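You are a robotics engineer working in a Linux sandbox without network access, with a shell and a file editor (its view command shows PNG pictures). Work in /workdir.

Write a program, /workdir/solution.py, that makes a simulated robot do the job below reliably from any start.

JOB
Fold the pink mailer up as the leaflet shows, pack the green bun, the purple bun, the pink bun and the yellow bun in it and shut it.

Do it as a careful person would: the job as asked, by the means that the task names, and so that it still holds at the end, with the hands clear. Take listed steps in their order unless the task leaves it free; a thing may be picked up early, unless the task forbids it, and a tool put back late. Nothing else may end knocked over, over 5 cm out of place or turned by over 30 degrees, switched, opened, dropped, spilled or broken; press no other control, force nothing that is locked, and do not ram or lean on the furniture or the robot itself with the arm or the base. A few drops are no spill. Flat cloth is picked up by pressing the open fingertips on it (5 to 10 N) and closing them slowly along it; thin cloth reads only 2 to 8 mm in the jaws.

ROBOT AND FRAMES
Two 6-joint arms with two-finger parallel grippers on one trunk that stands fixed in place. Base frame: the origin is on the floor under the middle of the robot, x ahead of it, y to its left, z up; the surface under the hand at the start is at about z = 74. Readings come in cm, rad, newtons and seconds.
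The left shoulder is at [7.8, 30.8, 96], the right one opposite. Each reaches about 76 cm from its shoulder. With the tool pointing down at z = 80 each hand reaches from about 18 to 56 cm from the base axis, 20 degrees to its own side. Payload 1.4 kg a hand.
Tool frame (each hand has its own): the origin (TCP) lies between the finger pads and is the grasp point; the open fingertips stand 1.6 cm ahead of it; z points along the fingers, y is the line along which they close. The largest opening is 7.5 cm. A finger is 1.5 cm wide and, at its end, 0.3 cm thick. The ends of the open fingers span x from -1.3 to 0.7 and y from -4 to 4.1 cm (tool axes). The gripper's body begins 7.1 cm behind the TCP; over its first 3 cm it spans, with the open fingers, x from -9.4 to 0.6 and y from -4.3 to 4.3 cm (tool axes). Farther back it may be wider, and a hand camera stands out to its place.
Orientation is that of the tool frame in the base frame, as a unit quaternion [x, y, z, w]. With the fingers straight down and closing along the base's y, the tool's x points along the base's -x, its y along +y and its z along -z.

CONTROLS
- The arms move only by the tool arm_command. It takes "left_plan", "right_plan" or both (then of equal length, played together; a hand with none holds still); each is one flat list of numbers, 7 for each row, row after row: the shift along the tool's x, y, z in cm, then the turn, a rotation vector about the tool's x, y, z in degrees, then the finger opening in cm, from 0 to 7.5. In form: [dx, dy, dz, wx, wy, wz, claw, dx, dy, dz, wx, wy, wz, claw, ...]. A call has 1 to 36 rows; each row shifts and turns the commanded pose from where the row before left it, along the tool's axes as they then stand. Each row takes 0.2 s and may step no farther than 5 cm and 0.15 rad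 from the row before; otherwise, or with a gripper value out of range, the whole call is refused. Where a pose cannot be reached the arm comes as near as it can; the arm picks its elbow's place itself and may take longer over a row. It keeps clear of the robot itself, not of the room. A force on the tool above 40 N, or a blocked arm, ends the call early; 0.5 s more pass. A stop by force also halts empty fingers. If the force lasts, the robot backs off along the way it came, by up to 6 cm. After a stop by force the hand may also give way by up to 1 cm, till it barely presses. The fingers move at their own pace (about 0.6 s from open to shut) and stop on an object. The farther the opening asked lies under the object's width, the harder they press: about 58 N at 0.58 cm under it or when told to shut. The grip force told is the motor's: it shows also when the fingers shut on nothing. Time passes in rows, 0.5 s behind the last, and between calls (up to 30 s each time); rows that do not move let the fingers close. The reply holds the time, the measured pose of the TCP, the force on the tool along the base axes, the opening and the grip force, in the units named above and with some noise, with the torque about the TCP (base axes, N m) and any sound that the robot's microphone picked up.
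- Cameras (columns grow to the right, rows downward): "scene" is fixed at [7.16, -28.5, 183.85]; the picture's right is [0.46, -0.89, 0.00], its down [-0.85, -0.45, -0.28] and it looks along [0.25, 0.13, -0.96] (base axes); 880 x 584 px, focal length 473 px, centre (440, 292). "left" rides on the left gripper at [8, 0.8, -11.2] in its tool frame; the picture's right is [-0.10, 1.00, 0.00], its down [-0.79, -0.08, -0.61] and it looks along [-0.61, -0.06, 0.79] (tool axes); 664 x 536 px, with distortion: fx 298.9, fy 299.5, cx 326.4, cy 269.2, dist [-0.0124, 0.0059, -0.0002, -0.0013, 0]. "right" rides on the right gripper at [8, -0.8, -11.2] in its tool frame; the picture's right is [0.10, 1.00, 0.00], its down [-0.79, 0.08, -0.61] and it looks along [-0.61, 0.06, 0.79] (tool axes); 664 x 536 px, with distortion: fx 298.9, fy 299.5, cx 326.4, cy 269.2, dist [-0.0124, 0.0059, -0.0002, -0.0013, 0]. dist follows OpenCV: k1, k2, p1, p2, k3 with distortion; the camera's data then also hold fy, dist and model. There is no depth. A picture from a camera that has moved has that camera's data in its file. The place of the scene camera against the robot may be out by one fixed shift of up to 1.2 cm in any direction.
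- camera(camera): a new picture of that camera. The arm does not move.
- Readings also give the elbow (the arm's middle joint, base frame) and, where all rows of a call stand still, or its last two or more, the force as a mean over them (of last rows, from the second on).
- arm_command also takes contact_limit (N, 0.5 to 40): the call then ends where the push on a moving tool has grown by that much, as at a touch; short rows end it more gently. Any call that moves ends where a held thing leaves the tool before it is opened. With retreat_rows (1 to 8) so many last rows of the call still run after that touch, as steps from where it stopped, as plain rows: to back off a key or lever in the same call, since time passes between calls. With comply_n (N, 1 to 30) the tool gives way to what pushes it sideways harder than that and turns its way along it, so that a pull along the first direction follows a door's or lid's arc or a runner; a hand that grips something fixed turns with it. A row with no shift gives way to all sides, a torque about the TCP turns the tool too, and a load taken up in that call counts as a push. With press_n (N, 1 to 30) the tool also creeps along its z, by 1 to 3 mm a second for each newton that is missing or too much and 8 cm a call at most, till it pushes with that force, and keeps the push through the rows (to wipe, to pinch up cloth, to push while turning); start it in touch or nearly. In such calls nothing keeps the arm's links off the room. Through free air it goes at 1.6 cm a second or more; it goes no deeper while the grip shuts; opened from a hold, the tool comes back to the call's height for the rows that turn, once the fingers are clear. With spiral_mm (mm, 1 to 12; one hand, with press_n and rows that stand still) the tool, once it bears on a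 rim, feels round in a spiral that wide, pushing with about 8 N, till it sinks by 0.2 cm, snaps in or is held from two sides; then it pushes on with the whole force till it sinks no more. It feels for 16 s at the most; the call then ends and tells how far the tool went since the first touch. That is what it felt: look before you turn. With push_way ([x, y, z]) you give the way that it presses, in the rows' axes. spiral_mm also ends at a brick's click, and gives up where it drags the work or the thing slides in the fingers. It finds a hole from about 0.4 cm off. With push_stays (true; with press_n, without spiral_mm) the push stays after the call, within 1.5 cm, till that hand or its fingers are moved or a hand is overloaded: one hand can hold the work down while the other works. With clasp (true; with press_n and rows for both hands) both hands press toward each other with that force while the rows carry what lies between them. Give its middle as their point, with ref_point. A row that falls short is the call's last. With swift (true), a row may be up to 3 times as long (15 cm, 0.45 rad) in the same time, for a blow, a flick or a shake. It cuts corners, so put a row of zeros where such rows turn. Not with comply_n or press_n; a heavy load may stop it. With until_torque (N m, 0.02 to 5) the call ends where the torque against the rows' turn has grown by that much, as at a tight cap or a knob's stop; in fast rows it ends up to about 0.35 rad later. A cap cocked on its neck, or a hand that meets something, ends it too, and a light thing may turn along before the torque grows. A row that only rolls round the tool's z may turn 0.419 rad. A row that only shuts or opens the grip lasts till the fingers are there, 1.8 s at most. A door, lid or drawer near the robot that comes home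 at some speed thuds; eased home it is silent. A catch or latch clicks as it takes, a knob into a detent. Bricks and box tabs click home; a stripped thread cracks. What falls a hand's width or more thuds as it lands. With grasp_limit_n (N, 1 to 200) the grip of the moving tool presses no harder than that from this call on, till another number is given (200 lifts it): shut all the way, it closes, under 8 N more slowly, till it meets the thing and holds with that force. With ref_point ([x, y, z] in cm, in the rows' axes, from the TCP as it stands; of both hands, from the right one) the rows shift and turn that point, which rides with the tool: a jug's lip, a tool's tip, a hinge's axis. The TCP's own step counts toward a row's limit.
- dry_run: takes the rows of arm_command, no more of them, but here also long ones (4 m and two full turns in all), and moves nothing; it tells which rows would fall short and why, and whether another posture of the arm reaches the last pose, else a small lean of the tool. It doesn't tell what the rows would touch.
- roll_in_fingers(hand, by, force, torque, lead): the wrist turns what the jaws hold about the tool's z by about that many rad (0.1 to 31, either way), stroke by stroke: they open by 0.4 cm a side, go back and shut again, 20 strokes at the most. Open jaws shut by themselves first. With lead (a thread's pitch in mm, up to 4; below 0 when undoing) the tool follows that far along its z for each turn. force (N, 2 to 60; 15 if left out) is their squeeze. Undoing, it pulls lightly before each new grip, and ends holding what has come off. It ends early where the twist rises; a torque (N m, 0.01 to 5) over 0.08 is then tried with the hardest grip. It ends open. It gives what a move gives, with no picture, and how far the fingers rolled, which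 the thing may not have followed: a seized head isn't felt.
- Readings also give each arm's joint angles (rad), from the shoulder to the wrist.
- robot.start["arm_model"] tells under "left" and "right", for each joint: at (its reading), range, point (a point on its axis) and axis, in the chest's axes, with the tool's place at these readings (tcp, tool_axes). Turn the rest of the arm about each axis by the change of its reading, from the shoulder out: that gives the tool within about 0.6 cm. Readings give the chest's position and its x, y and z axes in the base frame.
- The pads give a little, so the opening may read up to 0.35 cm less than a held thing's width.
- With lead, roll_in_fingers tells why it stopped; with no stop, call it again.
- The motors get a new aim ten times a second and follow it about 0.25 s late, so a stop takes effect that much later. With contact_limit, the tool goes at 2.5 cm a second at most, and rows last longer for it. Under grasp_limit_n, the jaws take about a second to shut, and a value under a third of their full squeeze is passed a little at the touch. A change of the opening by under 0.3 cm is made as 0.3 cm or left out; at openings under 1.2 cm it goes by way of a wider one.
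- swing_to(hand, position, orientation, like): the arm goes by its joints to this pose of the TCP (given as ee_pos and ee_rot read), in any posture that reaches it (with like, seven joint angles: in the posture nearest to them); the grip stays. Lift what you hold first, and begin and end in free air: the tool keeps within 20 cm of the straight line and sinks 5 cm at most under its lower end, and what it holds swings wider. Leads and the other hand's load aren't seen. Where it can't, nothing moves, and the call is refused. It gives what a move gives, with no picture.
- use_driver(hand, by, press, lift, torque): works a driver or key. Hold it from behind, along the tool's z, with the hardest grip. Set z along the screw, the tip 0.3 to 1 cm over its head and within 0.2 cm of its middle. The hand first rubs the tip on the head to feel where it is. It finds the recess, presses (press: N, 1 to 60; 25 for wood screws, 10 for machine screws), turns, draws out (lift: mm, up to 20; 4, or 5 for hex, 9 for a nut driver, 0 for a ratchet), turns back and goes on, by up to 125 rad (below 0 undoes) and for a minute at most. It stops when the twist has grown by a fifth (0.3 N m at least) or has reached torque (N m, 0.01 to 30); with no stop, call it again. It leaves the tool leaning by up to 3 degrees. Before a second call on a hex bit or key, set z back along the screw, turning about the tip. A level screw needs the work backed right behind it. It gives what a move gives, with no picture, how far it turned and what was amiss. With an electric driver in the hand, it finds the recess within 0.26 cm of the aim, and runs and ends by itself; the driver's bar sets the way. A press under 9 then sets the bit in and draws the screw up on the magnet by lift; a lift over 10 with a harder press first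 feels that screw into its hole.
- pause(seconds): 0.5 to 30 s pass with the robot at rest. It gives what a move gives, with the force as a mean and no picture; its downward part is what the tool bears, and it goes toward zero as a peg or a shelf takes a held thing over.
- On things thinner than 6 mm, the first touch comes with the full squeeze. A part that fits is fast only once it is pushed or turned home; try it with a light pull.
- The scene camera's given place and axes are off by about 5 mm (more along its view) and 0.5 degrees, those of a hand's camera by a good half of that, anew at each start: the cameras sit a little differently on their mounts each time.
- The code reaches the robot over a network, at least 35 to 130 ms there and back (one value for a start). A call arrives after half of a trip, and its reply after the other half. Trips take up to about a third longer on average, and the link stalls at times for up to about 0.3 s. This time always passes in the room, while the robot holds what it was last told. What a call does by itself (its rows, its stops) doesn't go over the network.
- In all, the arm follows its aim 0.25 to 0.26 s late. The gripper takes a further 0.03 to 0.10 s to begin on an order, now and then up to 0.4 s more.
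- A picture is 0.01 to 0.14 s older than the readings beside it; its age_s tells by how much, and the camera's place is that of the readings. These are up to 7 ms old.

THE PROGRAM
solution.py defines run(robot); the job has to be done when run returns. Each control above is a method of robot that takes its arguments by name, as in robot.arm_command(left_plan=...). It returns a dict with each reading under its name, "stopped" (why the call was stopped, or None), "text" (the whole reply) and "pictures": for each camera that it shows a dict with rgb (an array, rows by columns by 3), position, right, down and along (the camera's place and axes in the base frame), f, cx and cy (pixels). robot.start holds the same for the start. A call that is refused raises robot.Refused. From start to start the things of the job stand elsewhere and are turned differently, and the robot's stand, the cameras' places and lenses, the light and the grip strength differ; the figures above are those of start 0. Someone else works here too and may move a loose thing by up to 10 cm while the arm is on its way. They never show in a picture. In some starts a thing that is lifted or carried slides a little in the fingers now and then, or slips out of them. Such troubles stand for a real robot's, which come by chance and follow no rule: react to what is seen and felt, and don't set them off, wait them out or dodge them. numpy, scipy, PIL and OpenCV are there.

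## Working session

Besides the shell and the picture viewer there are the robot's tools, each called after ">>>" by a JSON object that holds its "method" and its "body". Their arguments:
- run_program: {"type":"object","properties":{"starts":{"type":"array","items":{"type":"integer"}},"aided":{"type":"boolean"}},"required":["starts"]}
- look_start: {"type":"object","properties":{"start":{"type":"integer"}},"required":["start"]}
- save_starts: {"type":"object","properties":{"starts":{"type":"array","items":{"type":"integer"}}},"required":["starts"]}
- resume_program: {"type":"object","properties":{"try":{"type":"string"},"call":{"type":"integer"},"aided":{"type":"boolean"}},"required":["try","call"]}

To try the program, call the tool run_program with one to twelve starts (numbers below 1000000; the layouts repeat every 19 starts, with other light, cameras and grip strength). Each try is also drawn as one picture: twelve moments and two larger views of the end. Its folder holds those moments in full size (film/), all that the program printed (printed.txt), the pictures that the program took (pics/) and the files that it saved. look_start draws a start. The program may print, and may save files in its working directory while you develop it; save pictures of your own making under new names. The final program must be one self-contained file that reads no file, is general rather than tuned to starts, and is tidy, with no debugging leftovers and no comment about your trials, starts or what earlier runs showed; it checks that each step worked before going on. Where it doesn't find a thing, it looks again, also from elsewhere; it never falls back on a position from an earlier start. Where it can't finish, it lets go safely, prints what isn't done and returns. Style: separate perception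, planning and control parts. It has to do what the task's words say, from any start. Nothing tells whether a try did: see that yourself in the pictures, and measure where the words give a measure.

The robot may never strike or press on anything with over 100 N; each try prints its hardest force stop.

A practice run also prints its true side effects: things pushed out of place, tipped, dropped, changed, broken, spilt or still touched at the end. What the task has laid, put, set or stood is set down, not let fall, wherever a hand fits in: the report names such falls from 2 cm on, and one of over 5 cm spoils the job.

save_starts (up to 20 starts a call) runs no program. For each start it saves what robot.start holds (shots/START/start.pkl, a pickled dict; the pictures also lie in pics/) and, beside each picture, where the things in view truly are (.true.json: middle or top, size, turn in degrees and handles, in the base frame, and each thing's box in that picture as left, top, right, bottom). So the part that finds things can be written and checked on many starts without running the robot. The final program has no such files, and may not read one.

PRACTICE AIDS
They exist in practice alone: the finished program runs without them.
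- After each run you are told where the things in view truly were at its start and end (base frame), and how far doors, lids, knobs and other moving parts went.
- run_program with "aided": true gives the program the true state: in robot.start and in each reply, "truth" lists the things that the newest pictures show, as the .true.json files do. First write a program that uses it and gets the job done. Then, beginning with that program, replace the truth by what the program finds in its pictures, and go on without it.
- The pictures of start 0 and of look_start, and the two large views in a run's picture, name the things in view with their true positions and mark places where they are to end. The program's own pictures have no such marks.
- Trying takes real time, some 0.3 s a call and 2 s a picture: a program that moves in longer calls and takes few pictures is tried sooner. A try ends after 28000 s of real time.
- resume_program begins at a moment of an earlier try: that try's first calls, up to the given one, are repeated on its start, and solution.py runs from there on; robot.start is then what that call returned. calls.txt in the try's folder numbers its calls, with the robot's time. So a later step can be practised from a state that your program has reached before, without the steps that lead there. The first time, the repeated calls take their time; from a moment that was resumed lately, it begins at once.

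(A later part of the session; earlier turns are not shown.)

```bash
cd /workdir/dev/src; cat 40_control.py 50_hands.py
```

```text
# ======================================================================== control

class Rig:
    """Both arms, driven by true poses in the base frame."""
    ROWS_PER_CALL = 36

    def __init__(self, robot):
        self.robot = robot
        self.state = robot.start
        self.aim = {h: self.read(h) for h in HANDS}
        self.opening = {h: float(min(7.5, self.width(h))) for h in HANDS}
        self.cal = {h: Calibration(h, inverse(self.read(h)) @ View(h, robot.start["pictures"][h]).told) for h in HANDS}
        self.trim = {h: np.zeros(3) for h in HANDS}
        self.card_colour = {}
        self.scene_pose = None

    def read(self, hand):
        pose = shift(*self.state[hand + "_ee_pos"])
        pose[:3, :3] = Rotation.from_quat(self.state[hand + "_ee_rot"]).as_matrix()
        return pose

    def at(self, hand):
        """Where the tool truly is."""
        return self.cal[hand].true(self.read(hand))

    def goal(self, hand):
        """Where the tool is meant to be: its aim, less the trim that makes up for the soft joints."""
        return shift(*-self.trim[hand]) @ self.cal[hand].true(self.aim[hand])

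    def lag(self, hand):
        """How far the tool is held off its goal."""
        return self.at(hand)[:3, 3] - self.goal(hand)[:3, 3]

    def force(self, hand):
        return np.array(self.state.get(hand + "_mean force", self.state[hand + "_ft_force"]), float)

    def width(self, hand):
        return float(self.state[hand + "_width"])

    def heard(self, sound):
        return any(line.startswith("heard") and sound in line for line in self.state["text"].splitlines())

    def look(self, camera):
        view = View(camera, self.robot.camera(camera=camera)["pictures"][camera])
        if camera in HANDS:
            cal = self.cal[camera]
            view.read = view.told @ inverse(cal.nominal_mount)
            view.pose = cal.true(view.read) @ cal.mount()
        elif self.scene_pose is not None:
            view.pose = self.scene_pose
        if camera in self.card_colour:
            view.classify(self.card_colour[camera])
        return view

    def rows(self, hand, poses, opening=None, step=3.0, swing=7.0, rest=0):
        """Rows (pose, opening) through the given poses, at most `step` cm and `swing` degrees each."""
        opening = self.opening[hand] if opening is None else opening
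        last, rows = self.goal(hand), []
        for pose in [poses] if isinstance(poses, np.ndarray) else poses:
            change = untwist(inverse(last) @ pose)
            count = max(1, int(np.ceil(max(np.linalg.norm(change[:3]) / step, np.linalg.norm(change[3:]) / swing) - 0.01)))
            rows += [(blend(last, pose, (i + 1) / count), opening) for i in range(count)]
            last = pose
        return rows + [(last, opening)] * rest

    def route_rows(self, hand, way, opening):
        """Rows along a route: long ones in the open and short ones near things."""
        poses = [self.cal[hand].frames(q)[-1] for q, _ in way]
        costs = [0.0]
        for a, b, (_, gap) in zip(poses, poses[1:], way[1:]):
            change = untwist(inverse(a) @ b)
            pace = float(np.clip(0.35 + 0.25 * gap, 0.35, 1.0))
            costs.append(costs[-1] + 1e-6 + max(np.linalg.norm(change[:3]) / 4.4, np.linalg.norm(change[3:]) / 7.8) / pace)
        joints = np.array([q for q, _ in way])
        stops = np.linspace(0, costs[-1], int(costs[-1]) + 2)[1:]
        joints = np.stack([np.interp(stops, costs, column) for column in joints.T], 1)
        return self.rows(hand, [self.cal[hand].frames(q)[-1] for q in joints], opening, step=4.8, swing=8.4)

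    def play(self, plans, holding=True, **options):
        """Play rows for one or both hands. A stop is a setback, but not that of a hand that isn't meant to hold."""
        count = max(len(rows) for rows in plans.values())
        left = {hand: rows + rows[-1:] * (count - len(rows)) for hand, rows in plans.items()}
        while any(left.values()):
            call, aims = {}, {}
            for hand, rows in left.items():
                flat, last = [], self.aim[hand]
                for pose, self.opening[hand] in rows[:self.ROWS_PER_CALL]:
                    step = untwist(inverse(last) @ self.cal[hand].read_for(shift(*self.trim[hand]) @ pose))
                    step = np.round(step / max(1, np.linalg.norm(step[:3]) / 4.95, np.linalg.norm(step[3:]) / 8.55), 4)
                    flat += [*map(float, step), round(float(np.clip(self.opening[hand], 0, 7.5)), 3)]
                    last = last @ twist(step)
                call[hand + "_plan"], aims[hand] = flat, last
            self.state, played = self.robot.arm_command(**call, **options), self.ROWS_PER_CALL
            self.aim.update(aims)
            for hand in HANDS:
                if (self.state["stopped"] and hand in plans) or hand + " hand out of reach" in self.state["text"]:
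                    self.aim[hand] = self.read(hand)
            if self.state["stopped"]:
                row = re.search(r"stopped in row (\d+).*left the tool", self.state["text"])
                if holding or not row:
                    raise Setback("the arm was stopped: %s" % self.state["stopped"])
                played = max(1, int(row.group(1)) - 1)
            left = {hand: rows[played:] for hand, rows in left.items()}

    def retrim(self, hand, axes=(0, 0, 1)):
        """In free air: from the next move on, aim off by as much as the tool now lags along these axes."""
        self.trim[hand] = np.clip(self.trim[hand] - self.lag(hand), -1.5, 1.5) * axes

    def settle(self, hand, within=0.15):
        """In free air: trim the aim till the tool is at its goal."""
        pose = self.goal(hand)
        for _ in range(3):
            if np.linalg.norm(self.lag(hand)) > within:
                self.retrim(hand, (1, 1, 1))
                self.move(hand, pose)

    def move(self, hand, poses, opening=None, step=3.0, swing=7.0, rest=0, **options):
        self.play({hand: self.rows(hand, poses, opening, step, swing, rest)}, **options)

    def nudge(self, hand, by, **options):
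        self.move(hand, shift(*by) @ self.goal(hand), **options)

    def insist(self, hand, pose, most=1.5):
        """Lead the goal beyond the pose till the soft arm is there in spite of what pushes it back."""
        for _ in range(3):
            miss = pose[:3, 3] - self.at(hand)[:3, 3]
            lead = self.goal(hand)[:3, 3] + miss - pose[:3, 3]
            if np.linalg.norm(miss) < 0.15:
                return
            self.move(hand, shift(*lead * min(1, most / np.linalg.norm(lead))) @ pose)

    def follow(self, hand, rows, step=1.0, swing=5.0, **options):
        """Pass through the rows (pose, opening), changing the opening evenly on the way."""
        fine, (last, width) = [], (self.goal(hand), self.opening[hand])
        for pose, opening in rows:
            change = untwist(inverse(last) @ pose)
            count = int(max(np.linalg.norm(change[:3]) / step, np.linalg.norm(change[3:]) / swing, abs(opening - width) / step)) + 1
            fine += [(blend(last, pose, s), width + s * (opening - width)) for s in np.arange(1, count + 1) / count]
            last, width = pose, opening
        self.play({hand: fine}, holding=False, **options)

    def wait(self, seconds):
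        self.state = self.robot.pause(seconds=seconds)

    def touch_down(self, hand, pose):
        """Go down onto what is expected at this pose. Returns how much higher it was met."""
        for depth in (0.5, 0.9, 1.3):
            self.move(hand, [shift(0, 0, 0.4) @ pose, shift(0, 0, -depth) @ pose][depth > 0.5:], step=1.5, rest=1)
            if self.lag(hand)[2] > 0.25:
                return self.at(hand)[2, 3] - pose[2, 3]
        raise Setback("the fingers met nothing to bear on")


# ======================================================================== the job

def parked(hand):
    return place((27, 42 * SIDE[hand], 99), upright(hand))


class Hands:
    """Looking, and moving about among the things."""

    def __init__(self, robot):
        self.rig = Rig(robot)
        self.world = World(self.rig.cal)

    @property
    def mailer(self):
        return self.world.mailer

    @mailer.setter
    def mailer(self, mailer):
        self.world.mailer = mailer

    def survey(self):
        """Find the flat blank, the leaflet and the table's edge in the scene picture."""
        rig, world = self.rig, self.world
        rig.play({h: rig.rows(h, parked(h), 7.5, step=4) for h in HANDS})
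        scene = rig.look("scene")
        blank, _ = search_blank([scene])
        if blank is None:
            raise Unfinished("the mailer was not found")
        rig.card_colour["scene"] = scene.card_colour()
        scene.classify(rig.card_colour["scene"])
        for _ in range(2):
            fit = Fit([scene], Mailer(blank), {}, place_spread=(3, 3, 5))
            blank, scene.pose = fit.mailer.pose, fit.cameras[0]
        self.mailer, rig.scene_pose = fit.mailer, scene.pose
        world.leaflet = leaflet_dots(find_leaflet([scene])[0])
        world.table_edge, world.table_sides = find_table([scene])
        note("survey", pose3(blank), fit.share(), "leaflet", world.leaflet[[0, 432]], "edge", world.table_edge)  # DEV

    def calibrate(self):
        """Look at the flat blank from several postures to learn each arm's errors."""
        rig, blank = self.rig, self.mailer.pose
        x, y = np.clip(blank[:2, 3], (30, -14), (38, 14))
        postures = [((2, 16, 22), (0.1, -0.1), 10), ((2, 16, 10), (0.0, -0.1), 90), ((-2, 12, 8), (0.1, -0.7), 85),
                    ((9, 14, 9), (0.5, -0.4), 30), ((3, 24, 8), (-0.2, 0.1), 0), ((3, 14, 9), (-0.1, -0.5), 0),
                    ((8, 18, 12), (0.2, 0.0), 50)]
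        seen = {h: [] for h in HANDS}
        for (dx, dy, dz), (lean_x, lean_y), roll in postures:
            plans = {}
            for h in HANDS:
                s = SIDE[h]
                attitude = aim((lean_x, s * lean_y, -1), (-cosd(roll), s * sind(roll), 0))
                plans[h] = rig.rows(h, place((x + dx, y + s * dy, TABLE + dz), attitude), step=4, swing=8)
            rig.play(plans)
            for h in HANDS:
                view = rig.look(h)
                camera, covariance, share = fit_camera_to_blank(view, blank, len(rig.cal[h].views) < 3)
                note("cal", h, share, untwist(inverse(view.pose) @ camera))  # DEV
                if share > 0.55:
                    rig.cal[h].add(view.read, camera, covariance)
                    seen[h].append(view)
        for h in HANDS:
            cal = rig.cal[h]
            if len(seen[h]) < 4:
                raise Unfinished("the %s camera did not make out the flat mailer" % h)
            rig.card_colour[h] = np.median([view.card_colour() for view in seen[h]], axis=0)
            tips = find_fingertips(seen[h], cal.mount())
            if tips is not None:
                cal.fingertips = (FINGERTIPS, tips)
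                cal.solve()
            note("x", cal.x)  # DEV

    def other_arm(self, hand):
        other = OTHER[hand]
        return self.world.arm(other, self.rig.goal(other), self.rig.opening[other])

    def go(self, hand, pose, opening=None, load=0.0):
        """Move to a pose by a free way, with a load of this radius."""
        rig, cal = self.rig, self.rig.cal[hand]
        opening = rig.opening[hand] if opening is None else opening
        room = Room(cal, np.vstack([self.mailer.dots(), self.world.things()]), self.other_arm(hand), load)
        begin, end = cal.joints_for(rig.goal(hand)), cal.joints_for(pose)
        begin = arm_joints(hand, rig.read(hand)) if begin is None else begin
        way = None if joint_margin(end) < 1 else room.route(begin, end, BUN if load else max(opening, rig.opening[hand]))
        if way is None:
            note("no way", hand, joint_margin(end), end is not None and room.gaps(end, opening), room.gaps(begin, opening))  # DEV
            raise Setback("no free way for the %s hand" % hand)
        rig.play({hand: rig.route_rows(hand, way, opening)}, holding=bool(load))
        rig.retrim(hand)

    def best_pose(self, hand, poses, width=0.0, other_arm=None, **how):
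        """The first of the poses that has the most room."""
        other_arm = self.other_arm(hand) if other_arm is None else other_arm
        scored = [(self.world.hand_score(hand, self.mailer, p, width, other_arm, **how) - 0.01 * i, p) for i, p in enumerate(poses)]
        note("best pose", hand, np.argmax([s for s, _ in scored]), "%.2f" % max(s for s, _ in scored))  # DEV
        return max(scored, key=lambda found: found[0])[1]

    def stand_by(self, hand):
        """Take the hand out of the way, to where its camera sees the mailer."""
        self.go(hand, self.best_pose(hand, watch_poses(hand, apply(self.mailer.pose, (0, 6 * SIDE[hand], 3))), 3.0), 3.0)

    def observe(self, cameras, scans=(), loose=2.0):
        """Bring the model up to date from new pictures. `scans` names creases with the angles that they may have."""
        views = [self.rig.look(camera) for camera in cameras]
        spreads = {name: 0.5 if name.endswith(("top", "inner", "outer")) and abs(angle) < 1 else loose
                   for name, angle in self.mailer.angles.items() if name not in self.mailer.locked()}
        spreads["base"] = 4.0 if self.mailer.angles["base"] > 3 else 0.1
        spreads.update({name: 8.0 for name, _ in scans})
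        fit = self.fit(views, self.mailer, spreads, scans)
        if fit.share()[0] < 0.55:
            found = self.fit(views, search_mailer(views, self.mailer), spreads, scans)
            fit = max(fit, found, key=lambda f: f.support.sum())
        report(self, views, fit)  # DEV
        if fit.share()[0] < 0.4:
            raise Setback("the mailer was not made out")
        self.mailer = fit.mailer
        return fit

    @staticmethod
    def fit(views, mailer, spreads, scans):
        for _ in range(2):
            for name, angles in scans:
                mailer = mailer.folded({name: scan_crease(views, mailer, name, angles)[0]})
            fit = Fit(views, mailer, spreads)
            mailer = fit.mailer
        return fit

    def hold_down(self, hand, spots, busy):
        """Press the card on the table at one of the spots, clear of the other hand at its `busy` pose."""
        width = 4.0
        poses = [self.mailer.pose @ place((x, y, CARD), upright(hand, roll), (0, 0, TIP)) for x, y in spots for roll in (0, 40, 90, -40)]
        pose = self.best_pose(hand, poses, width, self.world.arm(OTHER[hand], busy, 5.0), touching=True)
        self.go(hand, shift(0, 0, 2.5) @ pose, width)
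        higher = self.rig.touch_down(hand, pose)
        self.rig.move(hand, shift(0, 0, higher - 0.7) @ pose)
        show(self, hand, "hold %.2f" % higher)  # DEV

    def lift_off(self, hand):
        self.rig.nudge(hand, (0, 0, 3.5))

    def pinch(self, hand):
        """Shut the fingers on a flap."""
        self.rig.move(hand, self.rig.goal(hand), 0.0, rest=3, grasp_limit_n=200)
        show(self, hand, "pinch %.2f" % self.rig.width(hand))  # DEV
        if not 0.08 < self.rig.width(hand) < 0.7:
            raise Setback("the %s hand missed a flap" % hand)

    def take(self, grip, opening=3.0, back=4.0, bend=(), scans=(), cameras=()):
        """Take hold of a flap that stands free. Shutting the fingers changes the creases by `bend`."""
        def held():
            return self.mailer.folded({name: self.mailer.angles[name] + by for name, by in bend})

        hand = grip.hand
        self.go(hand, grip.pose(held()) @ shift(0, 0, -back), opening)
        self.observe([hand, *cameras], scans)
        self.rig.move(hand, [grip.pose(held()) @ shift(0, 0, -back), grip.pose(held())], step=1.5)
        self.rig.settle(hand, 0.25)
        self.pinch(hand)
        self.mailer = held()

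    def let_go(self, hand, opening=3.0, back=4.0):
        pose = self.rig.goal(hand)
        self.rig.play({hand: [(pose, opening)] * 2 + self.rig.rows(hand, pose @ shift(0, 0, -back), opening, step=1.5)})

    def lead(self, grip, states, press=0.0, pace=1.0):
        """Lead the held flap through these states of the mailer."""
        poses, last = [], self.mailer
        for state in states:
            change = untwist(inverse(grip.pose(last)) @ grip.pose(state))
            count = int(max(np.linalg.norm(change[:3]) / 1.5, np.linalg.norm(change[3:]) / 5) / pace) + 1
            poses += [shift(0, 0, -press) @ grip.pose(m) for m in between(last, state, count)]
            last = state
        self.rig.move(grip.hand, poses)
        self.mailer = last
        show(self, grip.hand, "led w %.2f" % self.rig.width(grip.hand))  # DEV
        if self.rig.width(grip.hand) < 0.08:
            raise Setback("a flap slipped from the %s hand" % grip.hand)
```

```bash
cd /workdir/dev/src; cat 60_fold.py 70_pack.py 80_job.py; cd ..; cat devtail.py; cat x1.py
```

```text
class Folder(Hands):
    LIFT = 72.0

    def poke(self, hand):
        """Rub the back ear's edge up with one pad, till the ear stays off the table."""
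        rig, ear, reach = self.rig, hand + " back ear", 4.75
        self.go(hand, poke_pose(hand, self.mailer, reach + 0.8, 2.5), POKE_WIDTH)
        self.observe([hand])
        table = rig.touch_down(hand, poke_pose(hand, self.mailer, reach + 0.8, 0.0))
        show(self, hand, "table %.2f" % table)  # DEV
        path = [(reach + 0.8, -0.1), (reach - 1.3, -0.1), (reach - 1.3, -0.1)]
        path += [(reach * cosd(a) - 1.3, reach * sind(a)) for a in (3, 6, 10, 15, 20, 25, 30, 35, 40, 42, 42, 42)]
        rig.move(hand, [poke_pose(hand, self.mailer, out, table + up) for out, up in path], step=0.6)
        show(self, hand, "poked")  # DEV
        rig.move(hand, poke_pose(hand, self.mailer, reach + 1.5, 4.0), step=1.5)
        self.observe([hand], [(ear, np.arange(0, 30, 2.0))])
        if self.mailer.angles[ear] < 7:
            raise Setback("the ear did not come up")

    def lift_back_wall(self):
        """Raise the back wall and the lid by an ear. Returns the grip, which goes on holding it."""
        rig, world = self.rig, self.world

        def score(grip):
            return min(world.hand_score(grip.hand, self.mailer, pose, POKE_WIDTH, touching=True) for pose in
                       (poke_pose(grip.hand, self.mailer, 5.5, 0), *scoop_poses(grip, self.mailer))) + 0.01 * SIDE[grip.hand] * yaw_of(self.mailer.pose)

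        grip = max((ear_grip(h, "back", 20, 3.25, 3.2) for h in HANDS), key=score)
        hand, helper = grip.hand, OTHER[grip.hand]
        self.hold_down(helper, [(7.9, y * SIDE[helper]) for y in (7, 3)], poke_pose(hand, self.mailer, 3, 0))
        self.poke(hand)
        beside, around = scoop_poses(grip, self.mailer)
        self.go(hand, shift(0, 0, 2) @ beside, SCOOP_WIDTH)
        rig.move(hand, [beside, around], step=1.2)
        self.pinch(hand)
        self.mailer = self.mailer.folded({grip.panel: SCOOP_ANGLE})
        self.lift_off(helper)
        self.stand_by(helper)
        here = self.mailer.pose
        wish = (here[0, 3], -SIDE[hand] * here[1, 3], -SIDE[hand] * yaw_of(here))
        stand = world.best_stand(hand, wish, lambda p: world.held_score(grip, lift_states(grip, self.mailer.moved(p), self.LIFT)))
        self.lead(grip, [self.mailer.moved(stand)], press=-0.1)
        self.lead(grip, lift_states(grip, self.mailer, self.LIFT), press=0.1)
        rig.wait(5)
        self.lead(grip, [self.mailer.folded({"back": rest_after(self.LIFT), grip.panel: 35})])
        return grip

    def carry(self, grip, wish, score):
        """Slide the mailer, with its creases at rest, to the best place near the wished one."""
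        stand = self.world.best_stand(grip.hand, wish, lambda pose: score(self.mailer.moved(pose)))
        self.lead(grip, [self.mailer.moved(stand)], press=-0.1)

    def crease(self, grip, wish, peak):
        """Hold a wall bent well past its goal, and ease it back to where it rests."""
        wall = HINGES[grip.panel][0]
        self.carry(grip, wish, lambda m: self.world.held_score(grip, [m] + crease_states(grip, m, peak + 4)))
        states = crease_states(grip, self.mailer, peak + 4)
        self.lead(grip, states, press=0.15)
        self.rig.look(OTHER[grip.hand])  # DEV
        show(self, grip.hand, "peak")  # DEV
        self.rig.wait(8)
        self.lead(grip, states[-2:0:-1] + [self.mailer.folded({wall: rest_after(peak), grip.panel: 0})])

    def change_hands(self, first):
        """Pass the back wall to the other hand, whose ear is still flat, and give its crease a first set."""
        world, second = self.world, ear_grip(OTHER[first.hand], "back")

        def score(m):
            raised = m.folded({"back": 58})
            return min(world.held_score(first, [m, raised]),
                       world.held_score(second, [raised] + between(raised, m.folded({"back": 120}), 3), 4.0))

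        self.carry(first, (35, -6, 8), score)
        self.lead(first, [self.mailer.folded({"back": 60})], press=0.1)
        self.take(second, scans=[("back", np.arange(45, 66, 3.0))])
        self.let_go(first.hand)
        self.mailer = self.mailer.folded({first.panel: 24})
        self.stand_by(first.hand)
        self.lead(second, [self.mailer.folded({"back": 75})], press=0.1)
        self.crease(second, (37, 0, 0), 153)
        return second

    def take_front_wall(self, back_grip):
        """One hand tips the front off the table, and the other takes the front wall by its ear."""
        world, grip = self.world, ear_grip(OTHER[back_grip.hand], "front", 40)

        def tipped(m):
            return m.folded({"base": 24, "back": m.angles["back"] - 9})

        def score(m):
            held = tipped(m).folded({"base": 20, "front": 14})
            return min(world.held_score(back_grip, [tipped(m), m], 4.0),
                       world.held_score(grip, [held, m.folded({"front": 55}), m.folded({"front": 106})], 4.0))

        self.carry(back_grip, (36, -8, -22), score)
        rest = self.mailer.angles["back"]
        self.lead(back_grip, [tipped(self.mailer)], press=0.05)
        self.take(grip, bend=[("base", -4), ("front", 14)], scans=[("base", np.arange(14, 30, 2.0))], cameras=["scene"])
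        self.let_go(back_grip.hand)
        self.stand_by(back_grip.hand)
        self.lead(grip, [self.mailer.folded({"base": 0, "front": 55, "back": rest - 11})])
        return grip

    def raise_walls(self):
        back = self.change_hands(self.lift_back_wall())
        save(self, "back1")  # DEV
        front = self.take_front_wall(back)
        save(self, "front1")  # DEV
        self.finish_walls(front)

    def finish_walls(self, front):
        self.lead(front, [self.mailer.folded({"front": 75})], press=0.1)
        self.crease(front, (36, 8, 10), 124)
        self.carry(front, (38, 0, 0), lambda m: self.world.held_score(front, [m], 4.0))
        self.let_go(front.hand)
        self.stand_by(front.hand)
        self.observe([*HANDS, "scene"], [("back", np.arange(60, 100, 3.0)), ("front", np.arange(55, 90, 3.0))])
        save(self, "walls")  # DEV

    def steady(self, hand, slant=10):
        """Take the mailer by its front wall."""
        grip = wall_grip(hand, slant)
        self.take(grip, 2.6, 4.5)
        return grip

    def present(self, grip, poses):
        """Bring the mailer to where the other hand reaches `poses(mailer)` well, and hold it down there."""
        world, hand = self.world, OTHER[grip.hand]
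        here = self.mailer.pose
        self.lead(grip, [self.mailer.folded({"front": 88})])
        self.carry(grip, (here[0, 3], -SIDE[grip.hand] * here[1, 3], -SIDE[grip.hand] * yaw_of(here)), lambda m: min(
            world.stand_score(m), world.reach_score(grip.hand, m, [grip.pose(m), grip.pose(m) @ shift(0, 0, -5)]),
            world.reach_score(hand, m, poses(m))))
        self.lead(grip, [self.mailer], press=0.5)

    def release(self, grip):
        self.lead(grip, [self.mailer])
        self.let_go(grip.hand, 2.2, 4.5)
        self.stand_by(grip.hand)

    def fold_flap(self, grip, kind, peak=152):
        rig, hand = self.rig, OTHER[grip.hand]
        ear = hand + " " + kind
        self.present(grip, lambda m: [push_pose(hand, m, kind, a) @ shift(0, 0, -back) for a, back in ((-20, 4), (-20, 0), (62, 5), (peak, 0))])

        def sweep(first, last):
            return [(push_pose(hand, self.mailer, kind, a), 0.0) for a in np.linspace(first, last, int(abs(last - first) / 12) + 2)]

        self.go(hand, push_pose(hand, self.mailer, kind, self.mailer.angles[ear] - 20) @ shift(0, 0, -4), 0.0)
        self.observe([hand])
        rows = sweep(self.mailer.angles[ear] - 20, peak)
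        rig.follow(hand, [(rows[0][0] @ shift(0, 0, -4), 0.0)] + rows)
        show(self, hand, "ear pushed")  # DEV
        rig.insist(hand, rows[-1][0])
        rig.look(hand)  # DEV
        show(self, hand, "ear insisted")  # DEV
        rig.wait(5)
        rows = sweep(peak, 62)
        rig.follow(hand, rows + [(rows[-1][0] @ shift(0, 0, -5), 0.0)], step=1.5, swing=7)
        self.mailer = self.mailer.folded({ear: rest_after(peak)})
        self.observe([hand], [(ear, np.arange(40, 112, 3.0))])

    def straighten(self, hand):
        """Pull the back wall upright by the lid's wing."""
        grip = wing_grip(hand)
        self.take(grip)
        self.lead(grip, [self.mailer.folded({"back": 92, "lid": 3, grip.panel: 5})])
        self.rig.wait(3)
        self.lead(grip, [self.mailer.folded({"back": 87, "lid": 0, grip.panel: 2})])
        self.let_go(hand)
        self.observe([hand], [("back", np.arange(70, 93, 2.0))])

    def raise_end(self, grip):
        """Tip the mailer so that the other hand gets under its end flap, and push that flap upright."""
        rig, hand = self.rig, OTHER[grip.hand]
        self.present(grip, lambda m: [end_push_row(hand, m, 4, 0, 4.4, 60, -3.0)[0] @ shift(0, 0, -4), end_push_row(hand, m, 80, 30, 4.4, 60)[0]])
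        flat = self.mailer
        self.lead(grip, [flat.folded({"base": 18})])
        under = end_push_row(hand, flat, 4, 0, 4.4, 60, -3.0)[0]
        self.go(hand, under @ shift(0, 0, -4), 0.0)
        self.observe([hand], [("base", np.arange(10, 24, 2.0))])
        rig.move(hand, under, step=1.5)
        rig.follow(hand, [end_push_row(hand, flat, 18, 4, 4.4, 60, -3.0)])
        self.lead(grip, [flat], press=0.5)
        show(self, hand, "under")  # DEV
        rig.follow(hand, [end_push_row(hand, flat, a, a / 3, 4.4, 60, -3.0 + a / 32) for a in (30, 45, 60, 80)])
        rig.look(hand)  # DEV
        show(self, hand, "upright")  # DEV
        rows = [end_push_row(hand, flat, a, a / 4, 4.4, 60) for a in (60, 38)]
        rig.follow(hand, rows + [(rows[-1][0] @ shift(0, 0, -4), 0.0)], step=1.5)
        self.mailer = end_state(hand, flat, 42, 10)
        self.observe([hand], [(hand + " outer", np.arange(20, 62, 3.0))])

    def roll_end(self, hand):
        """Push the end flap up, and roll its inner wall over between the fingers till the tab stands in its slot."""
        rig = self.rig
        outer = self.mailer.angles[hand + " outer"] - 8
        self.go(hand, end_push_row(hand, self.mailer, outer, 10, 4.4, 60)[0] @ shift(0, 0, -3), 0.0)
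        self.observe([hand])
        rig.follow(hand, [end_push_row(hand, self.mailer, a, a / 3, 4.4, 60) for a in np.linspace(outer, 78, 4)])
        rig.follow(hand, [roll_row(hand, self.mailer, *a) for a in ROLL], step=0.7)
        show(self, hand, "rolled w %.2f" % rig.width(hand))  # DEV
        home = roll_row(hand, self.mailer, 90, 180, 4.9)[0]
        rig.move(hand, home, 0.0, step=0.2, rest=5, holding=False, grasp_limit_n=35)
        show(self, hand, "squeezed w %.2f" % rig.width(hand))  # DEV
        if not 0.6 < rig.width(hand) < 1.15:
            raise Setback("the inner wall did not come home")
        rig.play({hand: [(home, 1.3), (home, 1.3), (shift(0, 0, -0.3) @ home, 1.3), (shift(0, 0, -0.3) @ home, 1.3)]}, holding=False, grasp_limit_n=200)
        show(self, hand, "eased w %.2f" % rig.width(hand))  # DEV
        self.let_go(hand, 2.5, 8)
        self.mailer = self.mailer.folded({hand + " outer": 90, hand + " top": 78, hand + " inner": 102})
        self.observe([hand])

    def seat_end(self, hand):
        """Press on the rolled wall's top till its tab clicks."""
        rig = self.rig
        rig.move(hand, seat_pose(hand, self.mailer, 8.0), 0.0, rest=2, holding=False)
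        rig.insist(hand, seat_pose(hand, self.mailer, 7.6))
        rig.nudge(hand, (0, 0, -1.8), step=0.5, rest=1)
        show(self, hand, "pressed %s" % rig.heard("click"))  # DEV
        rig.nudge(hand, (0, 0, 3.5))
        self.mailer = self.mailer.folded({hand + " outer": 90, hand + " top": 90, hand + " inner": 90})


class Packer(Hands):
    """Moves the buns."""
    SOFT_GRIP = 3.5

    def sight_bun(self, hand, colour):
        """Correct a bun's place from the hand's camera."""
        finder = BunFinder(self.rig.look(hand))
        pose, score = finder.fit(self.world.buns[colour], 3.0)
        note("sight", colour, pose3(pose), "%.2f" % score, finder.colour_at(pose), untwist(inverse(self.world.buns[colour]) @ pose)[[0, 1, 5]])  # DEV
        if score < 0.45 or finder.colour_at(pose) != colour:
            raise Setback("the %s bun is not where it was" % colour)
        self.world.buns[colour] = pose

    def pick_bun(self, hand, colour, heading, lean):
        rig, buns, grip = self.rig, self.world.buns, bun_grip(hand, heading, lean)
        self.go(hand, buns[colour] @ bun_look(hand, heading, lean), 7.5)
        self.sight_bun(hand, colour)
        pose = within_reach(self.world, hand, buns[colour] @ grip)
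        rig.move(hand, shift(0, 0, 1) @ pose @ shift(0, 0, -5), step=2.5)
        rig.retrim(hand)
        rig.move(hand, pose, step=1.5)
        rig.settle(hand, 0.2)
        rig.look(hand)  # DEV
        rig.move(hand, pose, 0.0, rest=8, grasp_limit_n=self.SOFT_GRIP)
        show(self, hand, "bun w %.2f f %.1f" % (rig.width(hand), rig.state[hand + "_grasp_force"]))  # DEV
        del buns[colour]
        rig.move(hand, shift(0, 0, 2.5) @ pose @ shift(0, 0, -max(lean - 30, 0) / 25), step=1.0, rest=2)
        rig.look(hand)  # DEV
        show(self, hand, "lifted w %.2f" % rig.width(hand))  # DEV
        if not 3.8 < rig.width(hand) < 5.3:
            raise Setback("the %s bun is not in the hand" % colour)

    def set_bun_down(self, hand, colour, spot, lean, spare):
        """Lower the held bun onto its spot, open the fingers by so much and draw back."""
        rig, pose = self.rig, spot @ bun_grip(hand, 0, lean)
        rig.move(hand, shift(0, 0, 0.6) @ pose, step=1.0)
        rig.settle(hand)
        rig.move(hand, shift(0, 0, -0.2) @ pose, step=0.4)
        rig.look(hand)  # DEV
        show(self, hand, "set w %.2f" % rig.width(hand))  # DEV
        rig.move(hand, rig.goal(hand), rig.width(hand) + spare, rest=3, holding=False)
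        rig.move(hand, pose @ shift(0, 0, -7), step=1.5, holding=False)
        self.world.buns[colour] = spot

    def set_aside(self, hand, colour):
        world = self.world
        score, heading, lean = best_pick(world, hand, colour, TABLE_LEANS)
        note("pick", colour, score, heading, lean)  # DEV
        spot = best_siding(world, hand, colour, lean, world.buns[colour])
        self.pick_bun(hand, colour, heading, lean)
        self.go(hand, shift(0, 0, 2.5) @ spot @ bun_grip(hand, 0, lean), load=3.4)
        self.set_bun_down(hand, colour, spot, lean, 2.5)

    def pack(self, colour):
        rig, world = self.rig, self.world
        hand = "left" if BUN_PLACES[colour][1] > 0 else "right"
        _, heading, lean = best_pick(world, hand, colour, PACK_LEANS)
        note("pick", colour, _, heading, lean)  # DEV
        self.pick_bun(hand, colour, heading, lean)
        enter, spot = (bun_place(hand, self.mailer, y) for y in BUN_PLACES[colour])
        self.go(hand, shift(0, 0, 7.5) @ enter @ bun_grip(hand, 0, lean), load=3.4)
        rig.settle(hand)
        rig.look(hand)  # DEV
        rig.move(hand, shift(0, 0, 0.8) @ enter @ bun_grip(hand, 0, lean), step=1.0)
        self.set_bun_down(hand, colour, spot, lean, 0.9)
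        rig.look(hand)  # DEV
        show(self, hand, "left it")  # DEV


class Job(Folder, Packer):
    pass


# ---------------------------------------------------------------- development aids
import pickle, os, time, json
np.set_printoptions(precision=2, suppress=True, linewidth=220)
def note(*a):
    with open('log.txt', 'a') as f: f.write(' '.join('%.2f' % x if isinstance(x, float) else str(x) for x in a) + '\n')
def views_px(v, cal, tips):
    l = apply(inverse(cal.mount()), FINGERTIPS); return ((tips - l[:, :2] / l[:, 2:]) * v.f).ravel()
class Spy:
    def __init__(s, robot, n=0):
        s.r = robot; s.n = n; s.start = robot.start; s.Refused = robot.Refused; s.truth = {}; s.now = []; s.t = 0; s.see(robot.start)
    def see(s, r):
        if r.get('truth'):
            s.now = r['truth']
            for t in r['truth']: s.truth[t['name']] = t
        s.t = r.get('t', s.t)
    def __getattr__(s, k):
        f = getattr(s.r, k)
        def call(**kw):
            r = f(**kw); s.n += 1; s.see(r)
            if k not in ('camera', 'dry_run'):
                extra = [l[:170] for l in r['text'].split('\n') if not l.startswith(('t:', 'left_', 'right_', 'chest', 'left joints allow', 'right joints allow', 'stops so far'))]
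                if extra: note('  !! call', s.n, extra)
            return r
        return call
def ang(job):
    spy = job.rig.robot; ab = lambda n: ''.join(x[0] for x in n.replace('pink mailer ', '').split())
    m = spy.truth.get('pink mailer')
    if m is None: return ''
    return '(%.1f %.1f %.0f%s) ' % (m['centre'][0], m['centre'][1], (m['yaw'] + 180) % 180 - 90, ' tilt%d' % m['tilt'] if m['tilt'] else '') + ' '.join('%s=%.1f' % (ab(t['name']), t['now']) for t in sorted(spy.now, key=lambda t: t['name']) if abs(t.get('now', 0)) > 0.7)
def pose3(p): return '%.2f %.2f %.1f'%(p[0,3],p[1,3],yaw_of(p))
def abbr(n): return ''.join(x[0] for x in n.split())
def show(job, h, tag='', spot=(0, 0, 0)):
    rig = job.rig; Fi = inverse(job.mailer.pose); p = apply(Fi @ rig.at(h), spot); c = apply(Fi @ rig.goal(h), spot); f = Fi[:3, :3] @ rig.force(h)
    r = Fi[:3,:3] @ rig.goal(h)[:3,:3] @ untwist(inverse(rig.goal(h)) @ rig.at(h))[3:]
    note('t%d #%d'%(rig.robot.t,rig.robot.n), tag, h[0], 'p %.1f %.1f %.1f' % tuple(p), 'e %.2f %.2f %.2f' % tuple(p - c), 'r %.1f %.1f %.1f'%tuple(r), 'F %.0f %.0f %.0f' % tuple(f), '|', ang(job))
def report(job, views, fit):
    m=fit.mailer; spy=job.rig.robot
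    note('t%d #%d see'%(spy.t,spy.n), ''.join(v.name[0] for v in views), pose3(m.pose), 'moved', untwist(inverse(job.mailer.pose)@m.pose)[[0,1,5]], 'share %.2f/%d'%fit.share(), ' '.join('%s=%.0f'%(abbr(n),a) for n,a in m.angles.items() if abs(a)>2.5), '|', ang(job))
    for v,c in zip(views,fit.cameras):
        told=v.pose; v.pose=c; o=Outline(v,m); s=o.support(); cov=o.covered(); v.pose=told; im=v.rgb[...,::-1].copy()
        for p,ss,cc in zip(o.pixels,s,cov):
            cv2.circle(im,tuple(int(x) for x in np.round(p*16)),18,(160,160,160) if cc else (0,200,0) if ss>0.5 else (255,0,0) if ss>0.2 else (0,0,255),-1,cv2.LINE_AA,4)
        cv2.imwrite('fit_%03d_%s.jpg'%(spy.n,v.name),im)
    pickle.dump((job.mailer,m,[(v.name,v.pose,v.lens,v.dist,cv2.imencode('.png',v.rgb)[1],job.rig.card_colour[v.name]) for v in views],tang(job)),open('obs_%03d.pkl'%spy.n,'wb'))
def true_buns(job):
    for n,t in job.rig.robot.truth.items():
        if n.endswith(' bun'): job.world.buns[n.split()[0]]=on_table(t['centre'][0],t['centre'][1],t['yaw'])
def guarded(f):
    def run(robot):
        try: f(robot)
        except Exception:
            import traceback; note(traceback.format_exc())
    return run
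def save(job, name):
    spy = job.rig.robot; job.rig.robot = None
    pickle.dump((job.__dict__, spy.n), open('ck_%s.pkl' % name, 'wb')); job.rig.robot = spy
    note('== checkpoint', name, 'call', spy.n, 't', float(spy.t), ang(job))
class _U(pickle.Unpickler):
    def find_class(s, m, n): return globals()[n] if n in globals() and not m.startswith(('numpy', 'scipy', 'builtins')) else super().find_class(m, n)
def load(robot, run, name):
    d, n = _U(open('/workdir/runs/%s/ck_%s.pkl' % (run, name), 'rb')).load()
    job = Job.__new__(Job); job.__dict__.update(d); job.rig.robot = Spy(robot, n); job.mailer = Mailer(job.mailer.pose, job.mailer.angles)
    if not hasattr(job.world,'table_sides'): job.world.table_sides={h:58 for h in HANDS}
    if not hasattr(job.rig,'trim'): job.rig.trim={h:np.zeros(3) for h in HANDS}
    return job
TN = {'front': 'front wall', 'back': 'back wall', 'lid': 'lid', 'tuck': 'tuck flap'}
for _s in HANDS: TN.update({_s+' front ear': _s+' front ear', _s+' back ear': _s+' back ear', _s+' wing': _s+' lid wing', _s+' outer': _s+' outer wall', _s+' top': _s+' wall top', _s+' inner': _s+' inner wall'})
def tang(job):
    tr = job.rig.robot.truth
    return {k: float(tr['pink mailer '+v]['now']) for k, v in TN.items() if 'pink mailer '+v in tr}
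import sys, types
_m = types.ModuleType('solmod'); sys.modules['solmod'] = _m
for _k, _v in list(globals().items()):
    if isinstance(_v, type) and _v.__module__ == __name__: _v.__module__ = 'solmod'; setattr(_m, _k, _v)
def margin(job,h,p):
    q=job.rig.cal[h].joints_for(p)
    return -99 if q is None else np.degrees(np.minimum(q-JOINT_LOW,JOINT_HIGH-q).min())
def resync(job, robot, n):
    rig=job.rig; rig.state=robot.start; rig.robot.n=n
    for h in HANDS: rig.aim[h]=rig.read(h); rig.opening[h]=0.0 if rig.width(h)<0.7 else min(7.5,rig.width(h))
def buntruth(job):
    tr=job.rig.robot.truth; m=tr['pink mailer']; M=on_table(m['centre'][0],m['centre'][1],(m['yaw']+180)%180-90)
    for t in job.rig.robot.now:
        if t['name'].endswith(' bun') and 'goal' not in t['name']: note('   ',t['name'],t['centre'],'in box',apply(inverse(M),t['centre']),'yaw %.0f'%((t['yaw']-m['yaw']+45)%90-45),'tilt',t['tilt'])
@guarded
def run(robot):
    job=load(robot,'053_start10','packed'); rig=job.rig; w=job.world
    job.mailer=job.mailer.folded({'tuck':47,'lid':-1}); w.buns={}
    job.observe([*HANDS,'scene'])
    for h in ('right','left'):
        note([(s,w.reach_score(h,job.mailer,[wall_grip(h,s).pose(job.mailer)])) for s in (10,30,45)])
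        g=job.steady(h,45); job.fold_flap(g,'wing',150); job.stand_by(OTHER[h])
        job.carry(g,(36,0,5),lambda m:w.reach_score(h,m,[g.pose(m)])); job.release(g); job.observe([*HANDS,'scene'])
    save(job,'ready')
    h='right'; m=job.mailer
    def step(tag,rows):
        rig.follow(h,rows); rig.look('left'); show(job,h,tag+' w %.1f'%rig.width(h))
    first=lid_row(h,m,-8,1.5,12,7.5)
    job.go(h,shift(0,0,5)@first[0],7.5); job.observe([h]); m=job.mailer
    step('behind',[lid_row(h,m,-8,1.5,12,7.5)])
    step('lid 18',[lid_row(h,m,a,1.5+a/100,12-a/5,7.5) for a in (5,18)])
    step('lid 30',[lid_row(h,m,a,1.5+a/100,12-a/5,7.5) for a in (30,)])
    step('lid 42',[lid_row(h,m,a,1.5+a/100,12-a/5,7.5) for a in (42,)])
    step('lid 55',[lid_row(h,m,a,1.5+a/100,12-a/5,7.5) for a in (55,)])
    if abs(rig.lag(h)[2])>0.6: return
    step('touch',[tuck_row(h,m,55,45,2.2,3.6)])
    for lid,tuck in ((53,70),(51,95),(50,116),(57,118),(64,116)): step('%d %d'%(lid,tuck),[tuck_row(h,m,lid,tuck,2.4,3.5)])
    step('open',[lid_row(h,m,66,2.4,15,5.5)])
    for a in (75,85,90,93): step('lid %d'%a,[lid_row(h,m,a,2.4,10,5.5)])
    rig.wait(8); rig.nudge(h,(0,0,6),holding=False); job.mailer=m.folded({'lid':90,'tuck':90}); job.stand_by(h); rig.wait(20); job.observe([*HANDS,'scene']); show(job,h,'end')
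```

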